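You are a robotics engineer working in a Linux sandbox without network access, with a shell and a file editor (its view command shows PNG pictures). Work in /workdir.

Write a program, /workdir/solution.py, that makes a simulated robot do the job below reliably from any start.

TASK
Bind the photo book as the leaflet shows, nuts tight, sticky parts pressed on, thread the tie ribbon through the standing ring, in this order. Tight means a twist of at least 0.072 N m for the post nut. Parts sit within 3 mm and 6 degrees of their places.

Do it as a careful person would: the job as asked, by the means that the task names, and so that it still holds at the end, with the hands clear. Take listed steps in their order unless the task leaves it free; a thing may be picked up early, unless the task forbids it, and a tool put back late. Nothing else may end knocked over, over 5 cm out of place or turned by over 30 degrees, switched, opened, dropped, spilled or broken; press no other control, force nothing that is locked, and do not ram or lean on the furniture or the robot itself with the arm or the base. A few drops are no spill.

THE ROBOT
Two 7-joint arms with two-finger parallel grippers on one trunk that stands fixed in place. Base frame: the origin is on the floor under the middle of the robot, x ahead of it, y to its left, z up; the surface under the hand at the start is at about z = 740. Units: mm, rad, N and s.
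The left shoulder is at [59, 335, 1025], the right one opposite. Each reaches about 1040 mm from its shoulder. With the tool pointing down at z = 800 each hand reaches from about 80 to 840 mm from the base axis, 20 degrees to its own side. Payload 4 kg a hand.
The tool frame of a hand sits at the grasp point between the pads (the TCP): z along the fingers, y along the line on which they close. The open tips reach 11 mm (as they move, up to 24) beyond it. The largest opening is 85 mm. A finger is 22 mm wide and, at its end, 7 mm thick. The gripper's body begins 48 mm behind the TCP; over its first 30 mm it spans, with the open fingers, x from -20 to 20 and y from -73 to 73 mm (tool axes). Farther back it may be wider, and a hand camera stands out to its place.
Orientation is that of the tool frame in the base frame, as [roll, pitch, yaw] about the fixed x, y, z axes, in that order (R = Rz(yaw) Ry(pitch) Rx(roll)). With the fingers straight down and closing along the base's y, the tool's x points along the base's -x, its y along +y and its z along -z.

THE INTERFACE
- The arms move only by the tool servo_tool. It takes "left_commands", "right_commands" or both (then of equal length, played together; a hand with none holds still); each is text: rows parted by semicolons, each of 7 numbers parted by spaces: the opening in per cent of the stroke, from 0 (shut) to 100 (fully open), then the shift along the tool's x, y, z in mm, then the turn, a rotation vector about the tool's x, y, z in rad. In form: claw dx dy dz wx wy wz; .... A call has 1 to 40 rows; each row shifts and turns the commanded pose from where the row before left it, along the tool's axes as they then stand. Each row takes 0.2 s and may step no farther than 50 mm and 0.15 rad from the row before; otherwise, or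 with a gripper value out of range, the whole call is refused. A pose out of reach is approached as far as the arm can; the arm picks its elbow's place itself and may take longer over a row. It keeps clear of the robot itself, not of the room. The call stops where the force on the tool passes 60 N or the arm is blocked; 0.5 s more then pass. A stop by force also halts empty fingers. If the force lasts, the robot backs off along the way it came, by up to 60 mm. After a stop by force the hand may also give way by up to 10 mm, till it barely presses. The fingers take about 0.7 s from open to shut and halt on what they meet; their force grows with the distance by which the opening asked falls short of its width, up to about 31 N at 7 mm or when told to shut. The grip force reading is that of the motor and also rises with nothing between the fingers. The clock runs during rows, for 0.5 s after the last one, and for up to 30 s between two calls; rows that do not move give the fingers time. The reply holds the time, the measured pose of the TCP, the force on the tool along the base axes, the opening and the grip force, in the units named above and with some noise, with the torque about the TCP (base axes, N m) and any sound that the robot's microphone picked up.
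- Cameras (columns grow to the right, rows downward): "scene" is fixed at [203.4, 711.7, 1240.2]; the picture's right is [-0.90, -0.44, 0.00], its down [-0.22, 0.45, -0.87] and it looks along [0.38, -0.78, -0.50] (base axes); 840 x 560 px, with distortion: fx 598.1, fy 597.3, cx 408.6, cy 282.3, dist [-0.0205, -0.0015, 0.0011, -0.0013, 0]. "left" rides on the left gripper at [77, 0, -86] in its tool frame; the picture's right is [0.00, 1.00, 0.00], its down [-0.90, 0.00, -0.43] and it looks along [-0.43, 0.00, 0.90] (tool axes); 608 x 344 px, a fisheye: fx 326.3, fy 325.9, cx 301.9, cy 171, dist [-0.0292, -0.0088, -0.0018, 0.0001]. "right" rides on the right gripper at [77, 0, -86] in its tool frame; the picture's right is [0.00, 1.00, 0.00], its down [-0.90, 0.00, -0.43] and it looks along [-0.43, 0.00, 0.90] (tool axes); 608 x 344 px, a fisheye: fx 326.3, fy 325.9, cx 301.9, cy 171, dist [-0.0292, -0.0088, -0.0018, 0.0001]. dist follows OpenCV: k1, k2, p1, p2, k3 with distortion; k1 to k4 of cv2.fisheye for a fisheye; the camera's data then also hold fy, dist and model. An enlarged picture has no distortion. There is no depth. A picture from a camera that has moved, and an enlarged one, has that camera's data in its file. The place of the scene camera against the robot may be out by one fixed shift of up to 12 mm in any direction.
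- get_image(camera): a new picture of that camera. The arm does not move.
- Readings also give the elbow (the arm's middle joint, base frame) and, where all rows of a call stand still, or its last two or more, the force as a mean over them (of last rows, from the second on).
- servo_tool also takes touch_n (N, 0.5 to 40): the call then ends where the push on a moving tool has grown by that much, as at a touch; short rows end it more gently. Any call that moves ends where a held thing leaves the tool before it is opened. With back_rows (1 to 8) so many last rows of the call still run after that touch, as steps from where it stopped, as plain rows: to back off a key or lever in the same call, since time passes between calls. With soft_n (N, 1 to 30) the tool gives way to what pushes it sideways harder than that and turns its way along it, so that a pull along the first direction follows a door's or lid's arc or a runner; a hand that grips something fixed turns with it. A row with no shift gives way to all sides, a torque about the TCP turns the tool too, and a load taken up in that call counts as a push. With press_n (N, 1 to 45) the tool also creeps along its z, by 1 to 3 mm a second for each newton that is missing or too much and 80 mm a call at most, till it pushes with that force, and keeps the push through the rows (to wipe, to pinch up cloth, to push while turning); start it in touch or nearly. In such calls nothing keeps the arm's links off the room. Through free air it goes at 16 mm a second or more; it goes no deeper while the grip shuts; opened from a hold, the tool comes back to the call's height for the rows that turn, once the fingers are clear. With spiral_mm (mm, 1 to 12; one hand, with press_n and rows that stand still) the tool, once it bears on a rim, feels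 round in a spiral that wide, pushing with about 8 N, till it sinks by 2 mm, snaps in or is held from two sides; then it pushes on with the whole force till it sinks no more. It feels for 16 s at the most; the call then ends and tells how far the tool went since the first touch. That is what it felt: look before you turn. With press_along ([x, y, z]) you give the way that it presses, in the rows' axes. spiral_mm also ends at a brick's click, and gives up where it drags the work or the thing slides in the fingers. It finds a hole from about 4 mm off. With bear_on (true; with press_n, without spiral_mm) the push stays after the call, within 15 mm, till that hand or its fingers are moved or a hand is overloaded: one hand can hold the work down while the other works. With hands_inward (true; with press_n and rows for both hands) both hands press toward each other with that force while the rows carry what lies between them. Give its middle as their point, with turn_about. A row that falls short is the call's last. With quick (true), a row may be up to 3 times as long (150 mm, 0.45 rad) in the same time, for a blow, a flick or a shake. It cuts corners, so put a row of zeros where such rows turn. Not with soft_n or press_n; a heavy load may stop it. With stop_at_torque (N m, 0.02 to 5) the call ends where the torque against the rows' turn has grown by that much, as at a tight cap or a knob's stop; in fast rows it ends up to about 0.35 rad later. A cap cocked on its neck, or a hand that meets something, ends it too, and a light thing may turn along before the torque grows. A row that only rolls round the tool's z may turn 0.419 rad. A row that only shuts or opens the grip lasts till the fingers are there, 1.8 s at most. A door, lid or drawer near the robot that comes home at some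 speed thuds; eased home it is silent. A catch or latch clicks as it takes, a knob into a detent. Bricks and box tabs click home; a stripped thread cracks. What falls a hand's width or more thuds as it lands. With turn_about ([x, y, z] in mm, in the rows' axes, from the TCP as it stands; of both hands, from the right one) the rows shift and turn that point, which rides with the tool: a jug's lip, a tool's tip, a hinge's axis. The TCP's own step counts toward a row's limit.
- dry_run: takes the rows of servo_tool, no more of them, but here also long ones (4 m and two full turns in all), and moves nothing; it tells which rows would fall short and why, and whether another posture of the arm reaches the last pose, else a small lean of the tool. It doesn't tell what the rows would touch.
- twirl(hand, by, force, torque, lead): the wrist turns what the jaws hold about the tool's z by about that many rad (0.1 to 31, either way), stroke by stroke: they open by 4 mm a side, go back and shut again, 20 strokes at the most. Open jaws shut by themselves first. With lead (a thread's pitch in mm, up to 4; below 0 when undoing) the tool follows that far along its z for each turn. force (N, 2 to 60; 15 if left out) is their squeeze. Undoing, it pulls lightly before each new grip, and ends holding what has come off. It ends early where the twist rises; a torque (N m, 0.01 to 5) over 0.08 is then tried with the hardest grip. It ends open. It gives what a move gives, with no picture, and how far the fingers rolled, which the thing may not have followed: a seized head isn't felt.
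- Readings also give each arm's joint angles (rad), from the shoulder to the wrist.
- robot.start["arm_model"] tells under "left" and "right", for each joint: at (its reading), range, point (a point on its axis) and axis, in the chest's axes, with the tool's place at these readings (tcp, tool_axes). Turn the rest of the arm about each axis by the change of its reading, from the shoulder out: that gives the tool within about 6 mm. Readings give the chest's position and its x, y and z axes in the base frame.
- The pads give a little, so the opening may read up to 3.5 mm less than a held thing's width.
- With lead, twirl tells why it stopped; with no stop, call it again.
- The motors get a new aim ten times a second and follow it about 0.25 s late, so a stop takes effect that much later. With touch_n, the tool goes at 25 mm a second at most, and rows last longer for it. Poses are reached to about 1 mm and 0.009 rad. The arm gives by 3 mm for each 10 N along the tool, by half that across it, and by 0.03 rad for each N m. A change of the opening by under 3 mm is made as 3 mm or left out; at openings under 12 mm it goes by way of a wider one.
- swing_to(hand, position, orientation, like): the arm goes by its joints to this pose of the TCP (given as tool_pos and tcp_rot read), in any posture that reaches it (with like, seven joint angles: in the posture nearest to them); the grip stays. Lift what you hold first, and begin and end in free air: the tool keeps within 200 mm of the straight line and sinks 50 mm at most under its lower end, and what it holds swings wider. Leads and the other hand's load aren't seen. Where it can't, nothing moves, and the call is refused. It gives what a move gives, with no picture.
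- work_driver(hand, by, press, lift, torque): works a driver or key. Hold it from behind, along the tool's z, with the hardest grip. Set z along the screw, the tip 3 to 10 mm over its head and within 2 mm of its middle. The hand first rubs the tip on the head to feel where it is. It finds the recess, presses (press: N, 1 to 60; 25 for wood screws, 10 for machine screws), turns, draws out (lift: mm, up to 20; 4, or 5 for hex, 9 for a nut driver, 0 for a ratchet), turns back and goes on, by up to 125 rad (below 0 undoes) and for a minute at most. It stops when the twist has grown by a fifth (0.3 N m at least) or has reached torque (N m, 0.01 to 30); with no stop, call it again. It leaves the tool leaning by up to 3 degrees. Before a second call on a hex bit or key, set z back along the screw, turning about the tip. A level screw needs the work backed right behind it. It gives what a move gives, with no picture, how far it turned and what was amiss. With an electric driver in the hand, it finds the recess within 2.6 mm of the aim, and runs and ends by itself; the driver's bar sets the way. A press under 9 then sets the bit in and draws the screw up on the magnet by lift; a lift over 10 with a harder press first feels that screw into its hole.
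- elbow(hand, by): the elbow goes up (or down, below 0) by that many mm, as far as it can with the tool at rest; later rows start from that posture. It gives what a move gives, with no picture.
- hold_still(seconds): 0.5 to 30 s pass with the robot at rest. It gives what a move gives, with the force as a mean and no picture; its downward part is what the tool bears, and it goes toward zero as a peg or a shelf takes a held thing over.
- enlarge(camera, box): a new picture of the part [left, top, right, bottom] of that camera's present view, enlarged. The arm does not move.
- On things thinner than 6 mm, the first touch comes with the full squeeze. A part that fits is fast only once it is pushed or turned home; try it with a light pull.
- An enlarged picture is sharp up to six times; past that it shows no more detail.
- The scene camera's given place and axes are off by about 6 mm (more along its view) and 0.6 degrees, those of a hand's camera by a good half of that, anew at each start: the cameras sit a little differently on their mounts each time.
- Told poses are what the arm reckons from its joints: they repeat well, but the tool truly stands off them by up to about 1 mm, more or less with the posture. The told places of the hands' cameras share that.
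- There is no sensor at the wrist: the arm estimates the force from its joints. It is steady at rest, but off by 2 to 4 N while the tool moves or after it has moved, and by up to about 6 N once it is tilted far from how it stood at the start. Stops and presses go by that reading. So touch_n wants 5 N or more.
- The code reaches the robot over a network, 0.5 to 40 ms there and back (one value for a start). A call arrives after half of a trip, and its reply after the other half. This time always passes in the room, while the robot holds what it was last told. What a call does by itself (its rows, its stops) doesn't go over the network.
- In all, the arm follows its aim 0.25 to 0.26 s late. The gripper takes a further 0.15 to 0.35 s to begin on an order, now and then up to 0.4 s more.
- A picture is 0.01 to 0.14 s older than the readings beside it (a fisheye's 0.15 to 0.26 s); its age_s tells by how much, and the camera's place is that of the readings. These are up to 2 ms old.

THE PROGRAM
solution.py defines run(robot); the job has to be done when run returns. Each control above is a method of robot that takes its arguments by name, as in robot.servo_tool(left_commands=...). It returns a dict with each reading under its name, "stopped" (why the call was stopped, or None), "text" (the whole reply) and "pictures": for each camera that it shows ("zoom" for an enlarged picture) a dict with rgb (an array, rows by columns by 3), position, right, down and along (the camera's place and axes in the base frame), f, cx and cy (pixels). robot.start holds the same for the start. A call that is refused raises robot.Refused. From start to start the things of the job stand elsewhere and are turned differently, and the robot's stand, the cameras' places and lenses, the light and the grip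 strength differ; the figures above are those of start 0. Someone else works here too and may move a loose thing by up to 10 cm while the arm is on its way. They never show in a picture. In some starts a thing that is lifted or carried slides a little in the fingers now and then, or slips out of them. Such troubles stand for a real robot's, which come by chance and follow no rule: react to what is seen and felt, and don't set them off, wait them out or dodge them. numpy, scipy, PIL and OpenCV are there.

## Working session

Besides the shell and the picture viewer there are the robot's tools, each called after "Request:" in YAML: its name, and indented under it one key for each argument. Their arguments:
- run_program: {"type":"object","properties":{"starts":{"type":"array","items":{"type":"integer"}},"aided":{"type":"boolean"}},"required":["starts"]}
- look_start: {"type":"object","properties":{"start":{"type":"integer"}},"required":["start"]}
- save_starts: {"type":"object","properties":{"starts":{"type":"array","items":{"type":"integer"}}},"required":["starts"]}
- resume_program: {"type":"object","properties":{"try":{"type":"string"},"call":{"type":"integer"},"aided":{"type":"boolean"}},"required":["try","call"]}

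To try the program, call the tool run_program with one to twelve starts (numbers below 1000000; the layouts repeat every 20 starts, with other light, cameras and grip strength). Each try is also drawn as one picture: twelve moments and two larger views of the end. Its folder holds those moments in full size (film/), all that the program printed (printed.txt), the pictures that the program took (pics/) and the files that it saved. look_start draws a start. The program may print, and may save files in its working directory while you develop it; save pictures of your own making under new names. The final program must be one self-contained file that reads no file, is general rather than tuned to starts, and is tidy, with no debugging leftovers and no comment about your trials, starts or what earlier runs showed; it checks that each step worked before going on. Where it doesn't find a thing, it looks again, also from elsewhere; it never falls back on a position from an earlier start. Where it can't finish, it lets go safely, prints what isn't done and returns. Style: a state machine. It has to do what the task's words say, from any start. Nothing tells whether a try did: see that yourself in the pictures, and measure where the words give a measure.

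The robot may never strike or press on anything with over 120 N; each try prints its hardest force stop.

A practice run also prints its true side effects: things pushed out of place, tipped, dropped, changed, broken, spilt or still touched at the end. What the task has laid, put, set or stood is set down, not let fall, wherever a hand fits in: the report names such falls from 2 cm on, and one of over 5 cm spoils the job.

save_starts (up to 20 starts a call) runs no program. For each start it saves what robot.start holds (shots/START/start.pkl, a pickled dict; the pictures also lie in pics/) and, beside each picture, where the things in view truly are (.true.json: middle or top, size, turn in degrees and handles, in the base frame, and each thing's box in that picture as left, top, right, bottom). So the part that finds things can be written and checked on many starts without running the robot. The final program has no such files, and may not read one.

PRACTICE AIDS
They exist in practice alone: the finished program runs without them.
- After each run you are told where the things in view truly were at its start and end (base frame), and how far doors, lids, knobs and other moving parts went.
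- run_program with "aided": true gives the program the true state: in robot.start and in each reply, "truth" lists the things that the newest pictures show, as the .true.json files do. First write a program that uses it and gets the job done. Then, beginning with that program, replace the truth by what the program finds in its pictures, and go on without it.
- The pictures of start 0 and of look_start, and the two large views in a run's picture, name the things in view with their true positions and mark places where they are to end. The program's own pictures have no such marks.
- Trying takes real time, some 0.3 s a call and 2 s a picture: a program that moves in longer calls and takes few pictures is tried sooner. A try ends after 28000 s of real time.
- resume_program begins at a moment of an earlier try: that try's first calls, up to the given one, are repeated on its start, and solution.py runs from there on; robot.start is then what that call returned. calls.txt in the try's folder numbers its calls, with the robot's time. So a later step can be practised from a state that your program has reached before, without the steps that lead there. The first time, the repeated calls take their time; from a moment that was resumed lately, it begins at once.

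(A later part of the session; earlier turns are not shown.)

View /workdir/tmp/b.png

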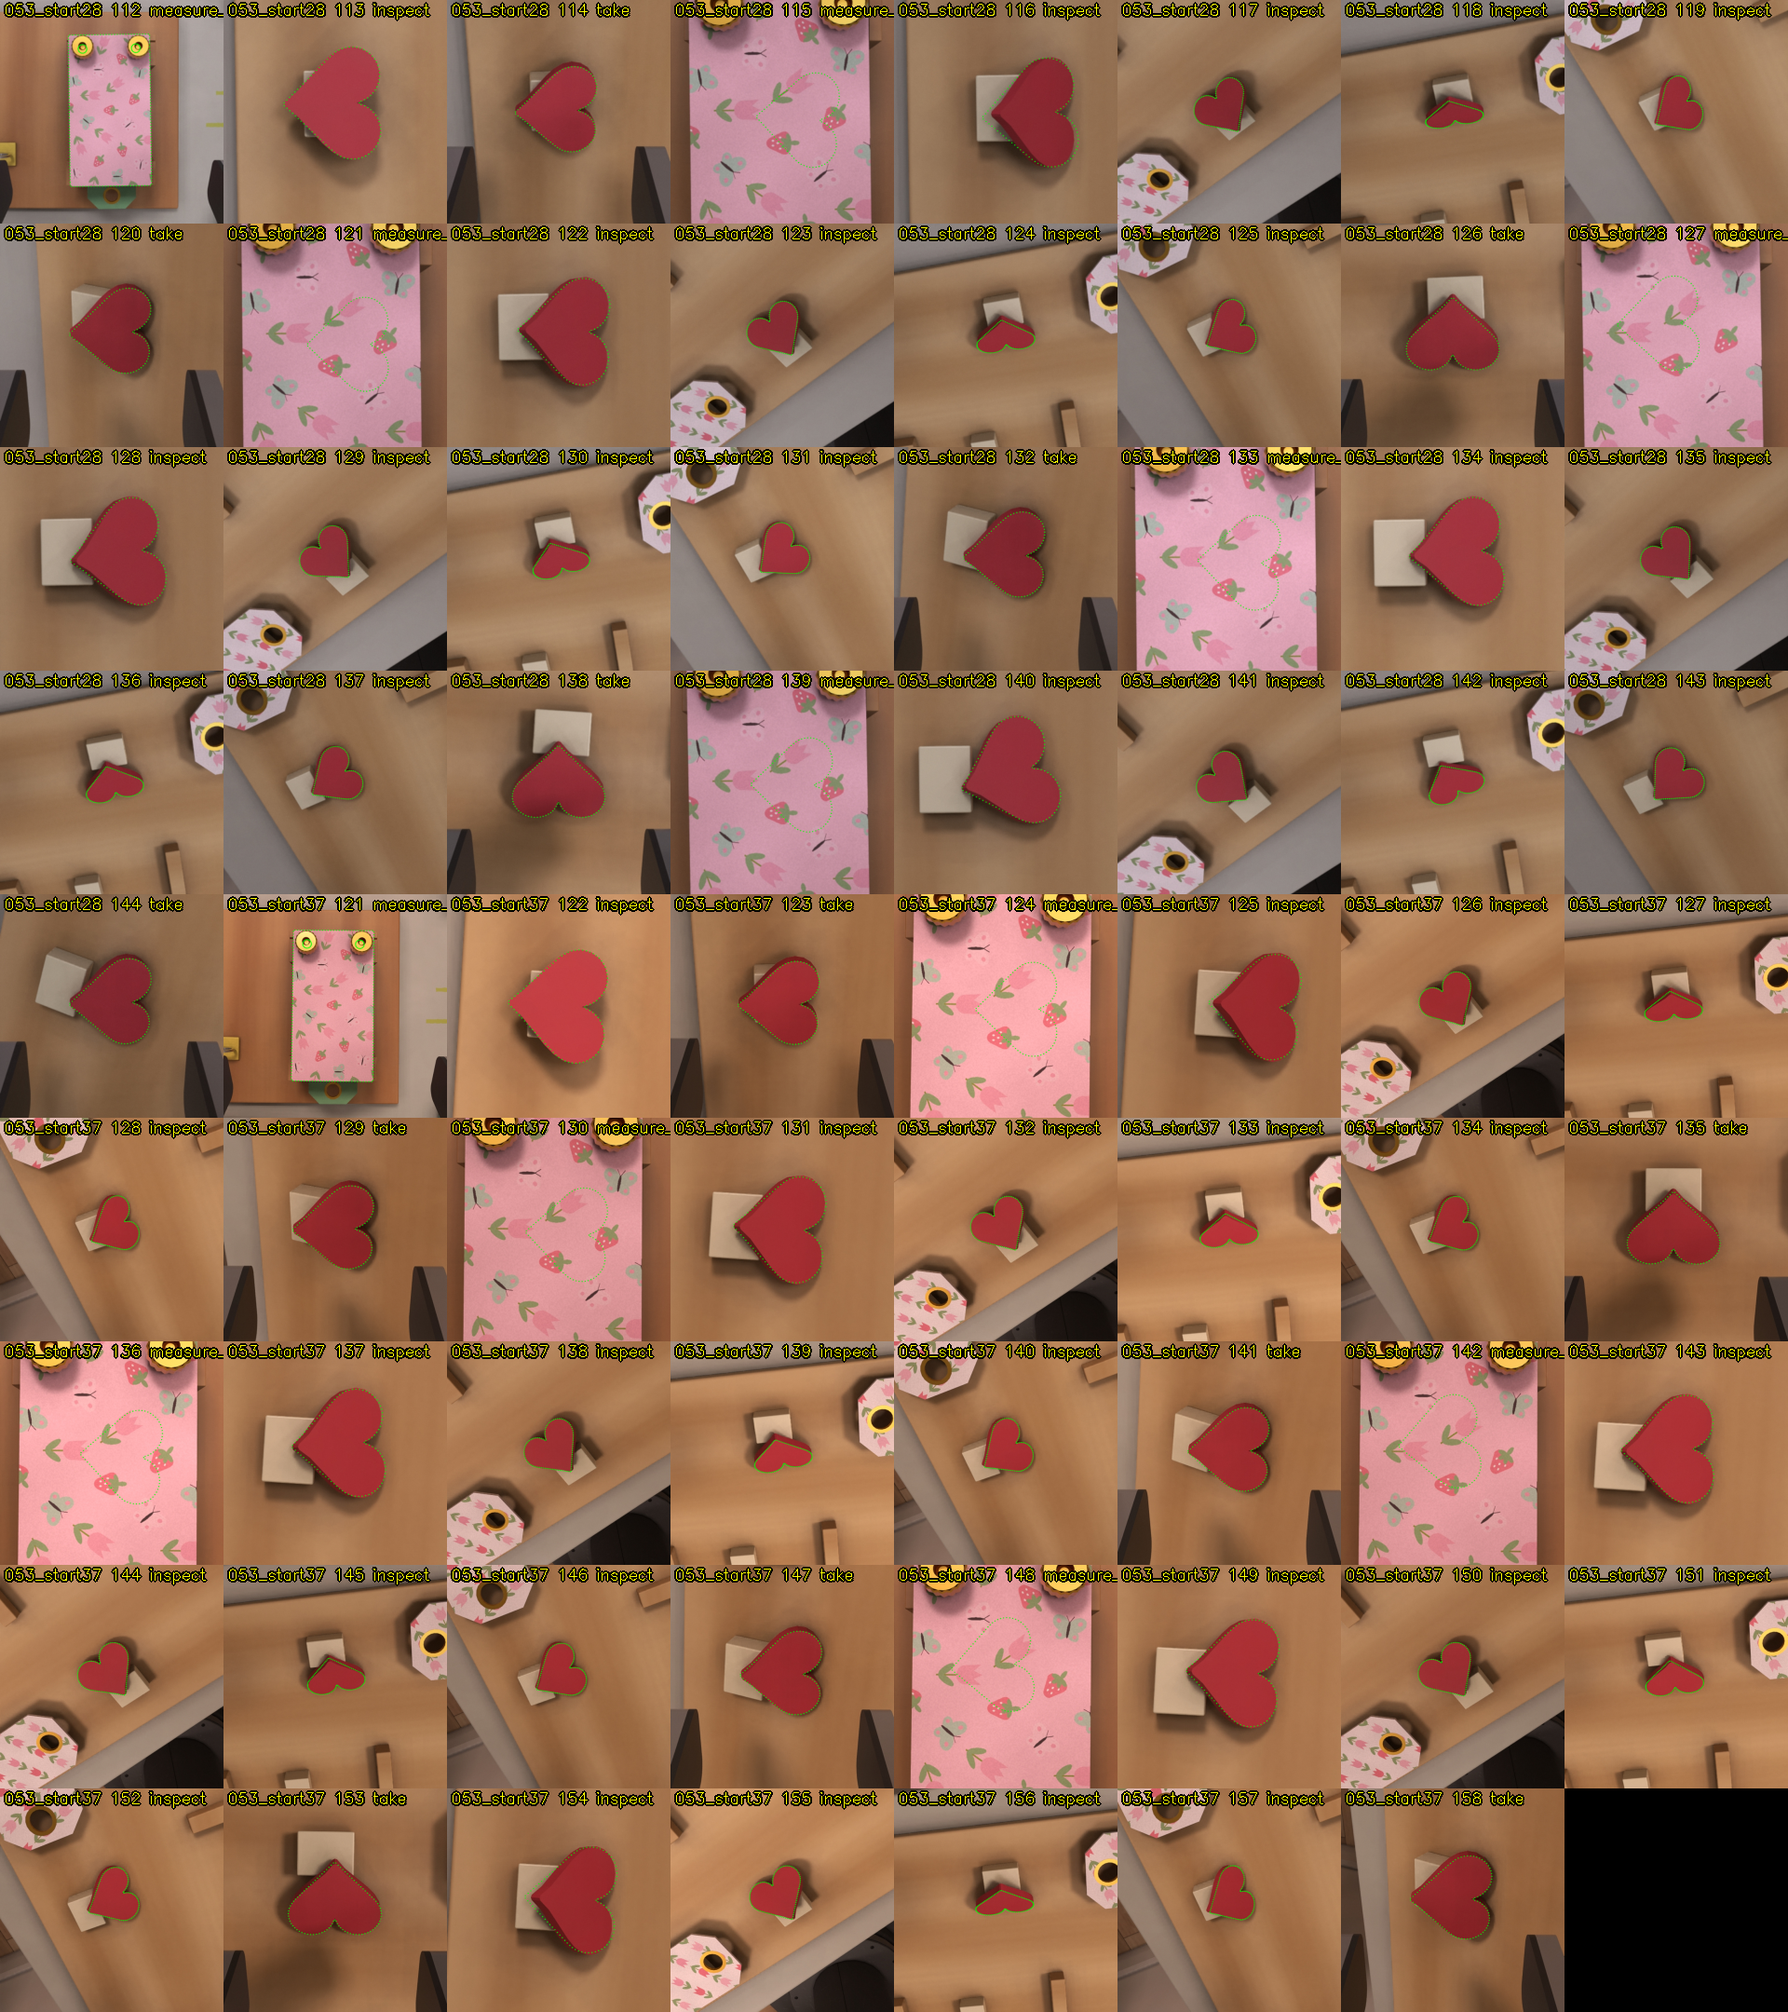

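```bash
cd /workdir; ls; wc -l src/*.py dev/*.py; cat b.sh
```

```text
__pycache__
b.sh
dev
mk.sh
mr.sh
pics
runs
shots
solution.py
src
src_bak_043
src_bak_046
src_bak_049
start0
tmp
   127 src/a_geometry.py
   339 src/b_robot.py
   319 src/c_measure.py
   276 src/d_parts.py
   258 src/e_hand.py
   285 src/e_ribbon.py
   555 src/f_job.py
    66 dev/cal0.py
    20 dev/cam.py
     9 dev/data.py
    14 dev/e1.py
    41 dev/e2.py
    21 dev/e3.py
    23 dev/e4.py
    28 dev/e5.py
   125 dev/h.py
    34 dev/lib.py
    10 dev/mounts.py
    11 dev/pv.py
    15 dev/pw.py
    24 dev/view.py
     9 dev/vl.py
    27 dev/vm.py
    54 dev/x0.py
    47 dev/x1.py
    31 dev/x2.py
    40 dev/x3.py
    28 dev/x4.py
    18 dev/x5.py
     6 dev/x6.py
    40 dev/x7.py
    39 dev/x8.py
    40 dev/x9.py
    71 dev/xlib.py
  3050 total
#!/bin/bash
# b.sh [STOP_STATE|-] [RUN SNAP [extra.py]] : dev build
cd /workdir; cat src/*.py dev/h.py > solution.py
[ -n "$1" ] && [ "$1" != - ] && echo "STOP_AT = '$1'" >> solution.py
[ -n "$2" ] && python - "$2" "$3" <<'P'
import sys,glob,pickle,base64
d=sorted(glob.glob(f"/workdir/runs/{sys.argv[1]}*"))[0]; s=pickle.load(open(d+"/snaps.pkl",'rb'))[int(sys.argv[2])]
open('/workdir/solution.py','a').write("RESUME = %r\n"%base64.b64encode(pickle.dumps(s))); print("resume",d.split('/')[-1],s[0],"call",s[1])
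P
[ -n "$4" ] && cat "$4" >> solution.py
python -m py_compile solution.py
```

```bash
cd /workdir; cat src/a_geometry.py src/b_robot.py
```

```text
"""Binds the photo book as its leaflet shows and threads the tie ribbon through the standing ring.

Lengths are in mm, angles in rad and forces in N. A pose is a 4 x 4 matrix in the base frame.
"""
import dataclasses
import enum
import functools
import itertools
import math
from typing import Callable, NamedTuple

import cv2
import numpy as np
from scipy import ndimage, optimize, spatial
from scipy.sparse import csgraph
from scipy.spatial.transform import Rotation

TABLE = 740.0
UP = np.array([0.0, 0.0, 1.0])


# ---------------------------------------------------------------- poses

def unit(vector):
    return vector / np.linalg.norm(vector, axis=-1, keepdims=True)


def pose_of(axes, origin):
    pose = np.eye(4)
    pose[:3, :3], pose[:3, 3] = axes, origin
    return pose


def shift(x, y, z):
    return pose_of(np.eye(3), (x, y, z))


def turn(x, y, z):
    return pose_of(Rotation.from_rotvec((x, y, z)).as_matrix(), 0)


def nudge(six):
    """The pose for a shift and a rotation vector."""
    return pose_of(Rotation.from_rotvec(six[3:]).as_matrix(), six[:3])


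def level(x, y, z, yaw=0.0):
    return shift(x, y, z) @ turn(0, 0, yaw)


def inverse(pose):
    return pose_of(pose[:3, :3].T, -pose[:3, :3].T @ pose[:3, 3])


def apply(pose, points):
    return np.asarray(points, float) @ pose[:3, :3].T + pose[:3, 3]


def place(pose):
    return pose[:3, 3].copy()


def heading(pose):
    return math.atan2(pose[1, 0], pose[0, 0])


def tilt(pose):
    return math.acos(np.clip(pose[2, 2], -1, 1))


def levelled(pose):
    return level(*place(pose), heading(pose))


def raised(pose, by):
    return shift(0, 0, by) @ pose


def swung(pose, pivot, rotation):
    """A pose turned about a point by a rotation vector in the base axes."""
    return shift(*pivot) @ turn(*rotation) @ shift(*-np.asarray(pivot)) @ pose


def wrap(angle, period=2 * math.pi):
    return (angle + period / 2) % period - period / 2


def gap(a, b):
    """The level distance between two points."""
    return math.hypot(a[0] - b[0], a[1] - b[1])


def rotation_between(start, end):
    """The rotation vector, in the base axes, that turns one pose into another."""
    return Rotation.from_matrix(end[:3, :3] @ start[:3, :3].T).as_rotvec()


def variations(pose, **ranges):
    """All the poses that differ from one by the given shifts (x, y, z) and turns (roll, pitch, yaw)."""
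    axes = [ranges.get(name, [0.0]) for name in ("x", "y", "z", "roll", "pitch", "yaw")]
    steps = np.stack(np.meshgrid(*axes, indexing="ij"), -1).reshape(-1, 6)
    poses = np.tile(np.eye(4), (len(steps), 1, 1))
    poses[:, :3, :3], poses[:, :3, 3] = Rotation.from_rotvec(steps[:, 3:]).as_matrix(), steps[:, :3]
    return pose @ poses


def span(half, step):
    return step * np.arange(-round(half / step), round(half / step) + 1)


def around(count):
    """Evenly spread level directions."""
    angles = np.linspace(0, 2 * math.pi, count, endpoint=False)
    return np.stack([np.cos(angles), np.sin(angles), np.zeros(count)], 1)


def lattice(x=0.0, y=0.0, z=0.0):
    """The points with all combinations of the given coordinates."""
    return np.stack(np.meshgrid(x, y, z, indexing="ij"), -1).reshape(-1, 3).astype(float)


def grid_on(plane, half, step):
    """A square grid of points in the x-y plane of a pose."""
    ticks = span(half, step)
    return apply(plane, lattice(ticks, ticks)).reshape(len(ticks), len(ticks), 3)


# ---------------------------------------------------------------- arms and cameras

FINGERS_DOWN = turn(0, math.pi, 0)
CAMERA = shift(77, 0, -86) @ turn(0, -math.atan2(0.43, 0.90), 0) @ turn(0, 0, math.pi / 2)
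FISHEYE_SIZE = np.array([608, 344])
FISHEYE_FOCUS = 326.0
FULL_OPENING = 85.0
UPPER_ARM, FOREARM, WRIST_BEHIND_TOOL = 420.8, 314.3, 310.0
EASY_REACH, UTMOST_REACH = 715.0, 728.0
TRAVEL_HEIGHT = 920.0
WALL_CLEARANCE = 85.0


class Trouble(Exception):
    """A step has not worked."""


class OutOfSight(Trouble):
    """The arm cannot bring its camera to bear on a place."""


def tip_reach(width):
    """How far the finger tips reach beyond the tool's origin at an opening."""
    return math.sqrt(57.15 ** 2 - (width / 2 - 5.87) ** 2) - 32.84


def pinch(point, yaw, width, lean=0.0):
    """The tool pose with a point midway between the finger tips.

    At yaw 0 the jaws close along y and the camera is on the -x side. A lean turns the tool about
    the closing line, and a positive one lifts the camera.
    """
    return level(*point, yaw) @ FINGERS_DOWN @ turn(0, lean, 0) @ shift(0, 0, -tip_reach(width))


def lean_of(tool):
    """The rotation vector that makes the fingers of a tool pose point straight down."""
    axis = np.cross(tool[:3, 2], -UP)
    return axis * (math.pi - tilt(tool)) / (np.linalg.norm(axis) + 1e-9)


def plumb(tool):
    return swung(tool, place(tool), lean_of(tool))


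def chroma(rgb):
    """The logarithms of red over green and of blue over green, which shade and exposure leave alone."""
    logs = np.log(rgb + 8)
    return logs[..., [0, 2]] - logs[..., [1]]


class Tint(NamedTuple):
    """A range of chroma, counted from that of the grey table, with the least light and yellowness."""

    red: tuple
    blue: tuple
    light: float = 0.0
    yellow: float = -9.0


class View:
    """An enlarged picture of a hand camera, with the means to relate it to the room."""

    def __init__(self, picture, arm, middle, radius):
        self.rgb = picture["rgb"].astype(np.float32)
        self.middle, self.radius = np.array(middle), radius
        self.centre = np.array([picture["cx"], picture["cy"]])
        self.told_focus = picture["f"]
        left, _, right = np.linalg.svd(np.array([picture["right"], picture["down"], picture["along"]]).T)
        self.told = pose_of(left @ right, picture["position"])
        self.arm, self.masks = arm, {}

    @property
    def pose(self):
        return self.told @ self.arm.mount

    @property
    def focus(self):
        return self.told_focus * self.arm.zoom

    @property
    def eye(self):
        return place(self.pose)

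    def tints(self):
        smooth = cv2.GaussianBlur(self.rgb, (0, 0), 1.0)
        shades, light = chroma(smooth), smooth[..., 1] / np.percentile(smooth[::8, ::8, 1], 90)
        return np.dstack([shades, light, -shades.sum(2)]).astype(np.float32)

    def mask(self, tint):
        if tint not in self.masks:
            low, high = np.array([tint.red, tint.blue]).T + self.arm.grey
            least = np.r_[low, tint.light, tint.yellow - self.arm.grey.sum()]
            self.masks[tint] = cv2.inRange(self.tints, least, np.r_[high, 99, 99]).astype(np.float32) / 255
        return self.masks[tint]

    def share(self, tint, points):
        """How many of the points show in a tint."""
        return self.sample(points[None], self.mask(tint)).mean()

    def project(self, points):
        local = apply(inverse(self.pose), points)
        return local[..., :2] / np.maximum(local[..., 2:], 1.0) * self.focus + self.centre

    def shows(self, points, margin=2):
        pixels = self.project(points)
        return ((pixels > margin) & (pixels < np.array(self.rgb.shape[1::-1]) - margin)).all(-1)

    def sample(self, points, layer=None):
        """The picture's colours, or the values of a layer of its size, at a grid of points."""
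        pixels = self.project(points).astype(np.float32)
        return cv2.remap(self.rgb if layer is None else layer, pixels[..., 0], pixels[..., 1], cv2.INTER_LINEAR)

    def rays(self, pixels):
        flat = (np.asarray(pixels, float) - self.centre) / self.focus
        return unit(np.concatenate([flat, np.ones_like(flat[..., :1])], -1)) @ self.pose[:3, :3].T

    def on_plane(self, pixels, z):
        rays = self.rays(pixels)
        return self.eye + rays * ((z - self.eye[2]) / rays[..., 2:])


class Chain:
    """The joints of an arm."""

    def __init__(self, model, chest):
        self.at, self.axes = np.array(model["at"]), np.array(model["axis"])
        self.points = np.array(model["point"]) + chest
        self.home = pose_of(np.array(model["tool_axes"]).T, np.array(model["tcp"]) + chest)
        self.limits = np.array(model["range"]).T + [[0.15], [-0.12]]
        self.shoulder = self.points[1]

    def forward(self, angles):
        """The tool's pose and the places of the joints."""
        pose, joints = np.eye(4), []
        for point, axis, angle in zip(self.points, self.axes, angles - self.at):
            axes = cv2.Rodrigues(axis * angle)[0]
            pose = pose @ pose_of(axes, point - axes @ point)
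            joints.append(apply(pose, point))
        return pose @ self.home, np.array(joints)

    def reach(self, pose):
        """How far the wrist is from the shoulder."""
        return np.linalg.norm(apply(pose, (0, 0, -WRIST_BEHIND_TOOL)) - self.shoulder)

    def solve(self, target):
        """Joint angles for a tool pose, with the elbow as high as it can be, or None."""
        def misses(angles):
            pose, excess = self.forward(angles)[0], angles - np.clip(angles, *self.limits)
            return np.r_[angles[2], place(pose) - place(target), 100 * (pose - target)[:3, :3].ravel(), 100 * excess]

        wrist = apply(target, (0, 0, -WRIST_BEHIND_TOOL)) - self.shoulder
        bearing = math.atan2(wrist[1], wrist[0]) * self.axes[0, 2]
        bend = math.acos(np.clip((wrist @ wrist - UPPER_ARM ** 2 - FOREARM ** 2) / (2 * UPPER_ARM * FOREARM), -1, 0.98))
        lift = math.acos(unit(wrist)[2]) - math.atan2(FOREARM * math.sin(bend), UPPER_ARM + FOREARM * math.cos(bend))
        guesses = [np.array([bearing, lift, 0, bend, twist, 1.0, roll])
                   for twist in (-2.2, -1.1, 0, 1.1, 2.2) for roll in (-2.4, -0.8, 0.8, 2.4)]
        for guess in sorted(guesses, key=lambda angles: np.linalg.norm(misses(angles)))[:3]:
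            found = optimize.least_squares(misses, guess, method="lm", max_nfev=200, ftol=1e-4, x_scale=1.0)
            if np.linalg.norm(found.fun[1:]) < 0.5 and abs(found.x[2]) < 0.9:
                return found.x
        return None


class Link:
    """The robot together with its latest readings."""

    def __init__(self, robot):
        self.robot, self.readings = robot, robot.start

    def call(self, control, **arguments):
        try:
            reply = getattr(self.robot, control)(**arguments)
        except self.robot.Refused as refusal:
            raise Trouble(f"{control} was refused: {refusal}") from refusal
        if "left_tool_pos" in reply:
            self.readings = reply
        return reply


class Arm:
    """One arm with its gripper and its camera."""

    def __init__(self, link, side):
        self.link, self.side = link, side
        self.sign = 1 if side == "left" else -1
        self.opening = FULL_OPENING
        self.mount, self.zoom, self.grey = np.eye(4), 1.0, np.zeros(2)
        self.aim, self.averaged = None, 0
        self.chain = Chain(link.readings["arm_model"][side], link.readings["chest position"])
        self.wall = -math.inf

    def reading(self, name):
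        return self.link.readings[f"{self.side}_{name}"]

    @property
    def pose(self):
        return pose_of(Rotation.from_euler("xyz", self.reading("tcp_rot")).as_matrix(), self.reading("tool_pos"))

    @property
    def width(self):
        return self.reading("gripper_width")

    def posture(self, pose):
        """Joint angles for a tool pose that keep the arm off the wall on the right, or None."""
        angles = self.chain.solve(pose) if self.chain.reach(pose) < UPPER_ARM + FOREARM else None
        if angles is None or self.chain.forward(angles)[1][:, 1].min() < self.wall + WALL_CLEARANCE:
            return None
        return angles

    def overhead(self, pose, height=TRAVEL_HEIGHT, reach=EASY_REACH):
        """A pose raised to a height, and drawn toward the shoulder if it is hard to reach there."""
        pose = raised(pose, max(0, height - pose[2, 3]))
        inward = unit((self.chain.shoulder - place(pose)) * (1, 1, 0))
        while self.chain.reach(pose) > reach:
            pose = shift(*(3 * inward)) @ pose
        return pose

    def eased(self, pose, pivot, most=0.11, reach=EASY_REACH):
        """A pose tilted about a point toward the shoulder, if it is hard to reach as it is."""
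        axis = unit(np.cross(UP, self.chain.shoulder - pivot))
        choices = [swung(pose, pivot, angle * axis) for angle in np.linspace(0, most, 12)]
        return next((choice for choice in choices if self.chain.reach(choice) <= reach), choices[-1])

    def can_work(self, *poses):
        """Whether the arm can come down to the first of the poses and take up all of them."""
        return all(self.posture(pose) is not None for pose in (*poses, self.overhead(poses[0])))

    def rows(self, targets, pace, swivel=0.14):
        """Rows that lead from the pose now aimed at straight through the targets."""
        rows, start = [], self.pose if self.aim is None else self.aim
        for target in targets:
            step, rotation = place(target) - place(start), start[:3, :3].T @ rotation_between(start, target)
            count = max(1, math.ceil(max(np.linalg.norm(step) / pace, np.linalg.norm(rotation) / swivel)))
            for done in range(count):
                axes = start[:3, :3] @ Rotation.from_rotvec(rotation * done / count).as_matrix()
                rows.append([*(axes.T @ step / count), *(rotation / count)])
            start = target
        return rows

    def commands(self, rows):
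        claw = 100 * self.opening / FULL_OPENING
        return {f"{self.side}_commands": ";".join(" ".join(f"{v:.4f}" for v in (claw, *row)) for row in rows)}

    def play(self, rows, **options):
        for first in range(0, len(rows), 40):
            reply = self.link.call("servo_tool", **self.commands(rows[first:first + 40]), **options)
            if reply["stopped"]:
                break
        return reply

    def go(self, *targets, pace=40.0, **options):
        """Moves through the targets and tells whether it got to the last one without a stop.

        Rows count from the pose that the arm aims at, which it misses by a little each time. So
        that aim is kept track of, and averaged with the readings.
        """
        stopped = self.play(self.rows(targets, pace) + [[0] * 6], **options)["stopped"]
        miss = np.r_[place(self.pose) - place(targets[-1]), rotation_between(targets[-1], self.pose)]
        if stopped or np.linalg.norm(miss[:3]) > 1.5:
            self.forget_aim()
        else:
            self.averaged = min(self.averaged + 1, 10)
            self.aim = shift(*place(targets[-1])) @ nudge(miss / self.averaged) @ pose_of(targets[-1][:3, :3], 0)
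        return not stopped

    def forget_aim(self):
        self.aim, self.averaged = None, 0

    def wait(self, rows=2, **options):
        return self.play([[0] * 6] * rows, **options)

    def move(self, *targets, pace=40.0):
        """Moves through free air."""
        if not self.go(*targets, pace=pace):
            raise Trouble(f"the {self.side} arm was stopped on its way")
        if np.linalg.norm(place(targets[-1]) - place(self.pose)) > 5:
            raise Trouble(f"the {self.side} arm does not reach its goal")

    def swing(self, pose):
        """Takes up the posture for a pose by way of the joints, unless the arm is nearly in it."""
        angles = self.posture(pose)
        if angles is None:
            raise Trouble(f"the {self.side} arm cannot take up a pose")
        change = abs(angles - self.reading("joint angles"))
        if change[2] > 0.3 or change.max() > 1.0 or np.linalg.norm(rotation_between(self.pose, pose)) > 0.6:
            self.forget_aim()
            self.link.call("swing_to", hand=self.side, position=list(place(pose)), like=list(angles),
                           orientation=list(Rotation.from_matrix(pose[:3, :3]).as_euler("xyz")))

    def travel(self, target, height=TRAVEL_HEIGHT):
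        """Goes up, swings over to above a pose, and comes down to it."""
        above = self.overhead(target, height)
        if self.pose[2, 3] < height - 5:
            self.move(self.overhead(self.pose, height))
        try:
            self.swing(above)
        except Trouble:
            for detour in (self.overhead(plumb(self.pose)), self.overhead(plumb(target)), above):
                self.swing(detour)
        self.move(above, target)

    def jaws(self, opening):
        self.opening = float(np.clip(opening, 0, FULL_OPENING))
        self.wait(1)
        self.wait(1)

    def viewpoint(self, point, distance, yaw, slope=math.pi / 2):
        """The tool pose from which the camera looks at a point, down the given slope."""
        return (level(*point, yaw) @ turn(0, slope + math.pi / 2, 0) @ turn(0, 0, math.pi / 2)
                @ shift(0, 0, -distance) @ inverse(CAMERA))

    def watch(self, point, radius, distance, yaw, slope=math.pi / 2):
        """Goes to look at a point with the jaws open, from the nearest side that the arm can get to.

        A view from straight above is tilted only if no other yaw gives one.
        """
        self.opening = FULL_OPENING
        swerves = np.radians([0, 20, -20, 45, -45, 70, -70, 100, -100, 140, -140, 180])
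        for most, swerve in itertools.product((0, 0.3) if slope == math.pi / 2 else (0.3,), swerves):
            pose = self.eased(self.viewpoint(point, distance, yaw + swerve, slope), point, most)
            if self.chain.reach(pose) <= EASY_REACH + 10 and self.can_work(pose):
                self.travel(pose)
                self.wait()
                return self.look(point, radius)
        raise OutOfSight(f"the {self.side} arm finds no place to look from")

    def look(self, point, radius):
        """An enlarged picture of what lies within a radius of a point."""
        local = apply(inverse(self.pose @ CAMERA @ self.mount), point)
        aside = np.linalg.norm(local[:2]) + 1e-9
        middle = FISHEYE_SIZE / 2 + FISHEYE_FOCUS * math.atan2(aside, local[2]) * local[:2] / aside
        half = np.clip(FISHEYE_FOCUS * math.atan2(radius, np.linalg.norm(local)), 45, FISHEYE_SIZE[1] / 2)
        middle = np.clip(middle, half, FISHEYE_SIZE - half)
        box = [int(v) for v in (*(middle - half), *(middle + half))]
        return View(self.link.call("enlarge", camera=self.side, box=box)["pictures"]["zoom"], self, point, radius)
```

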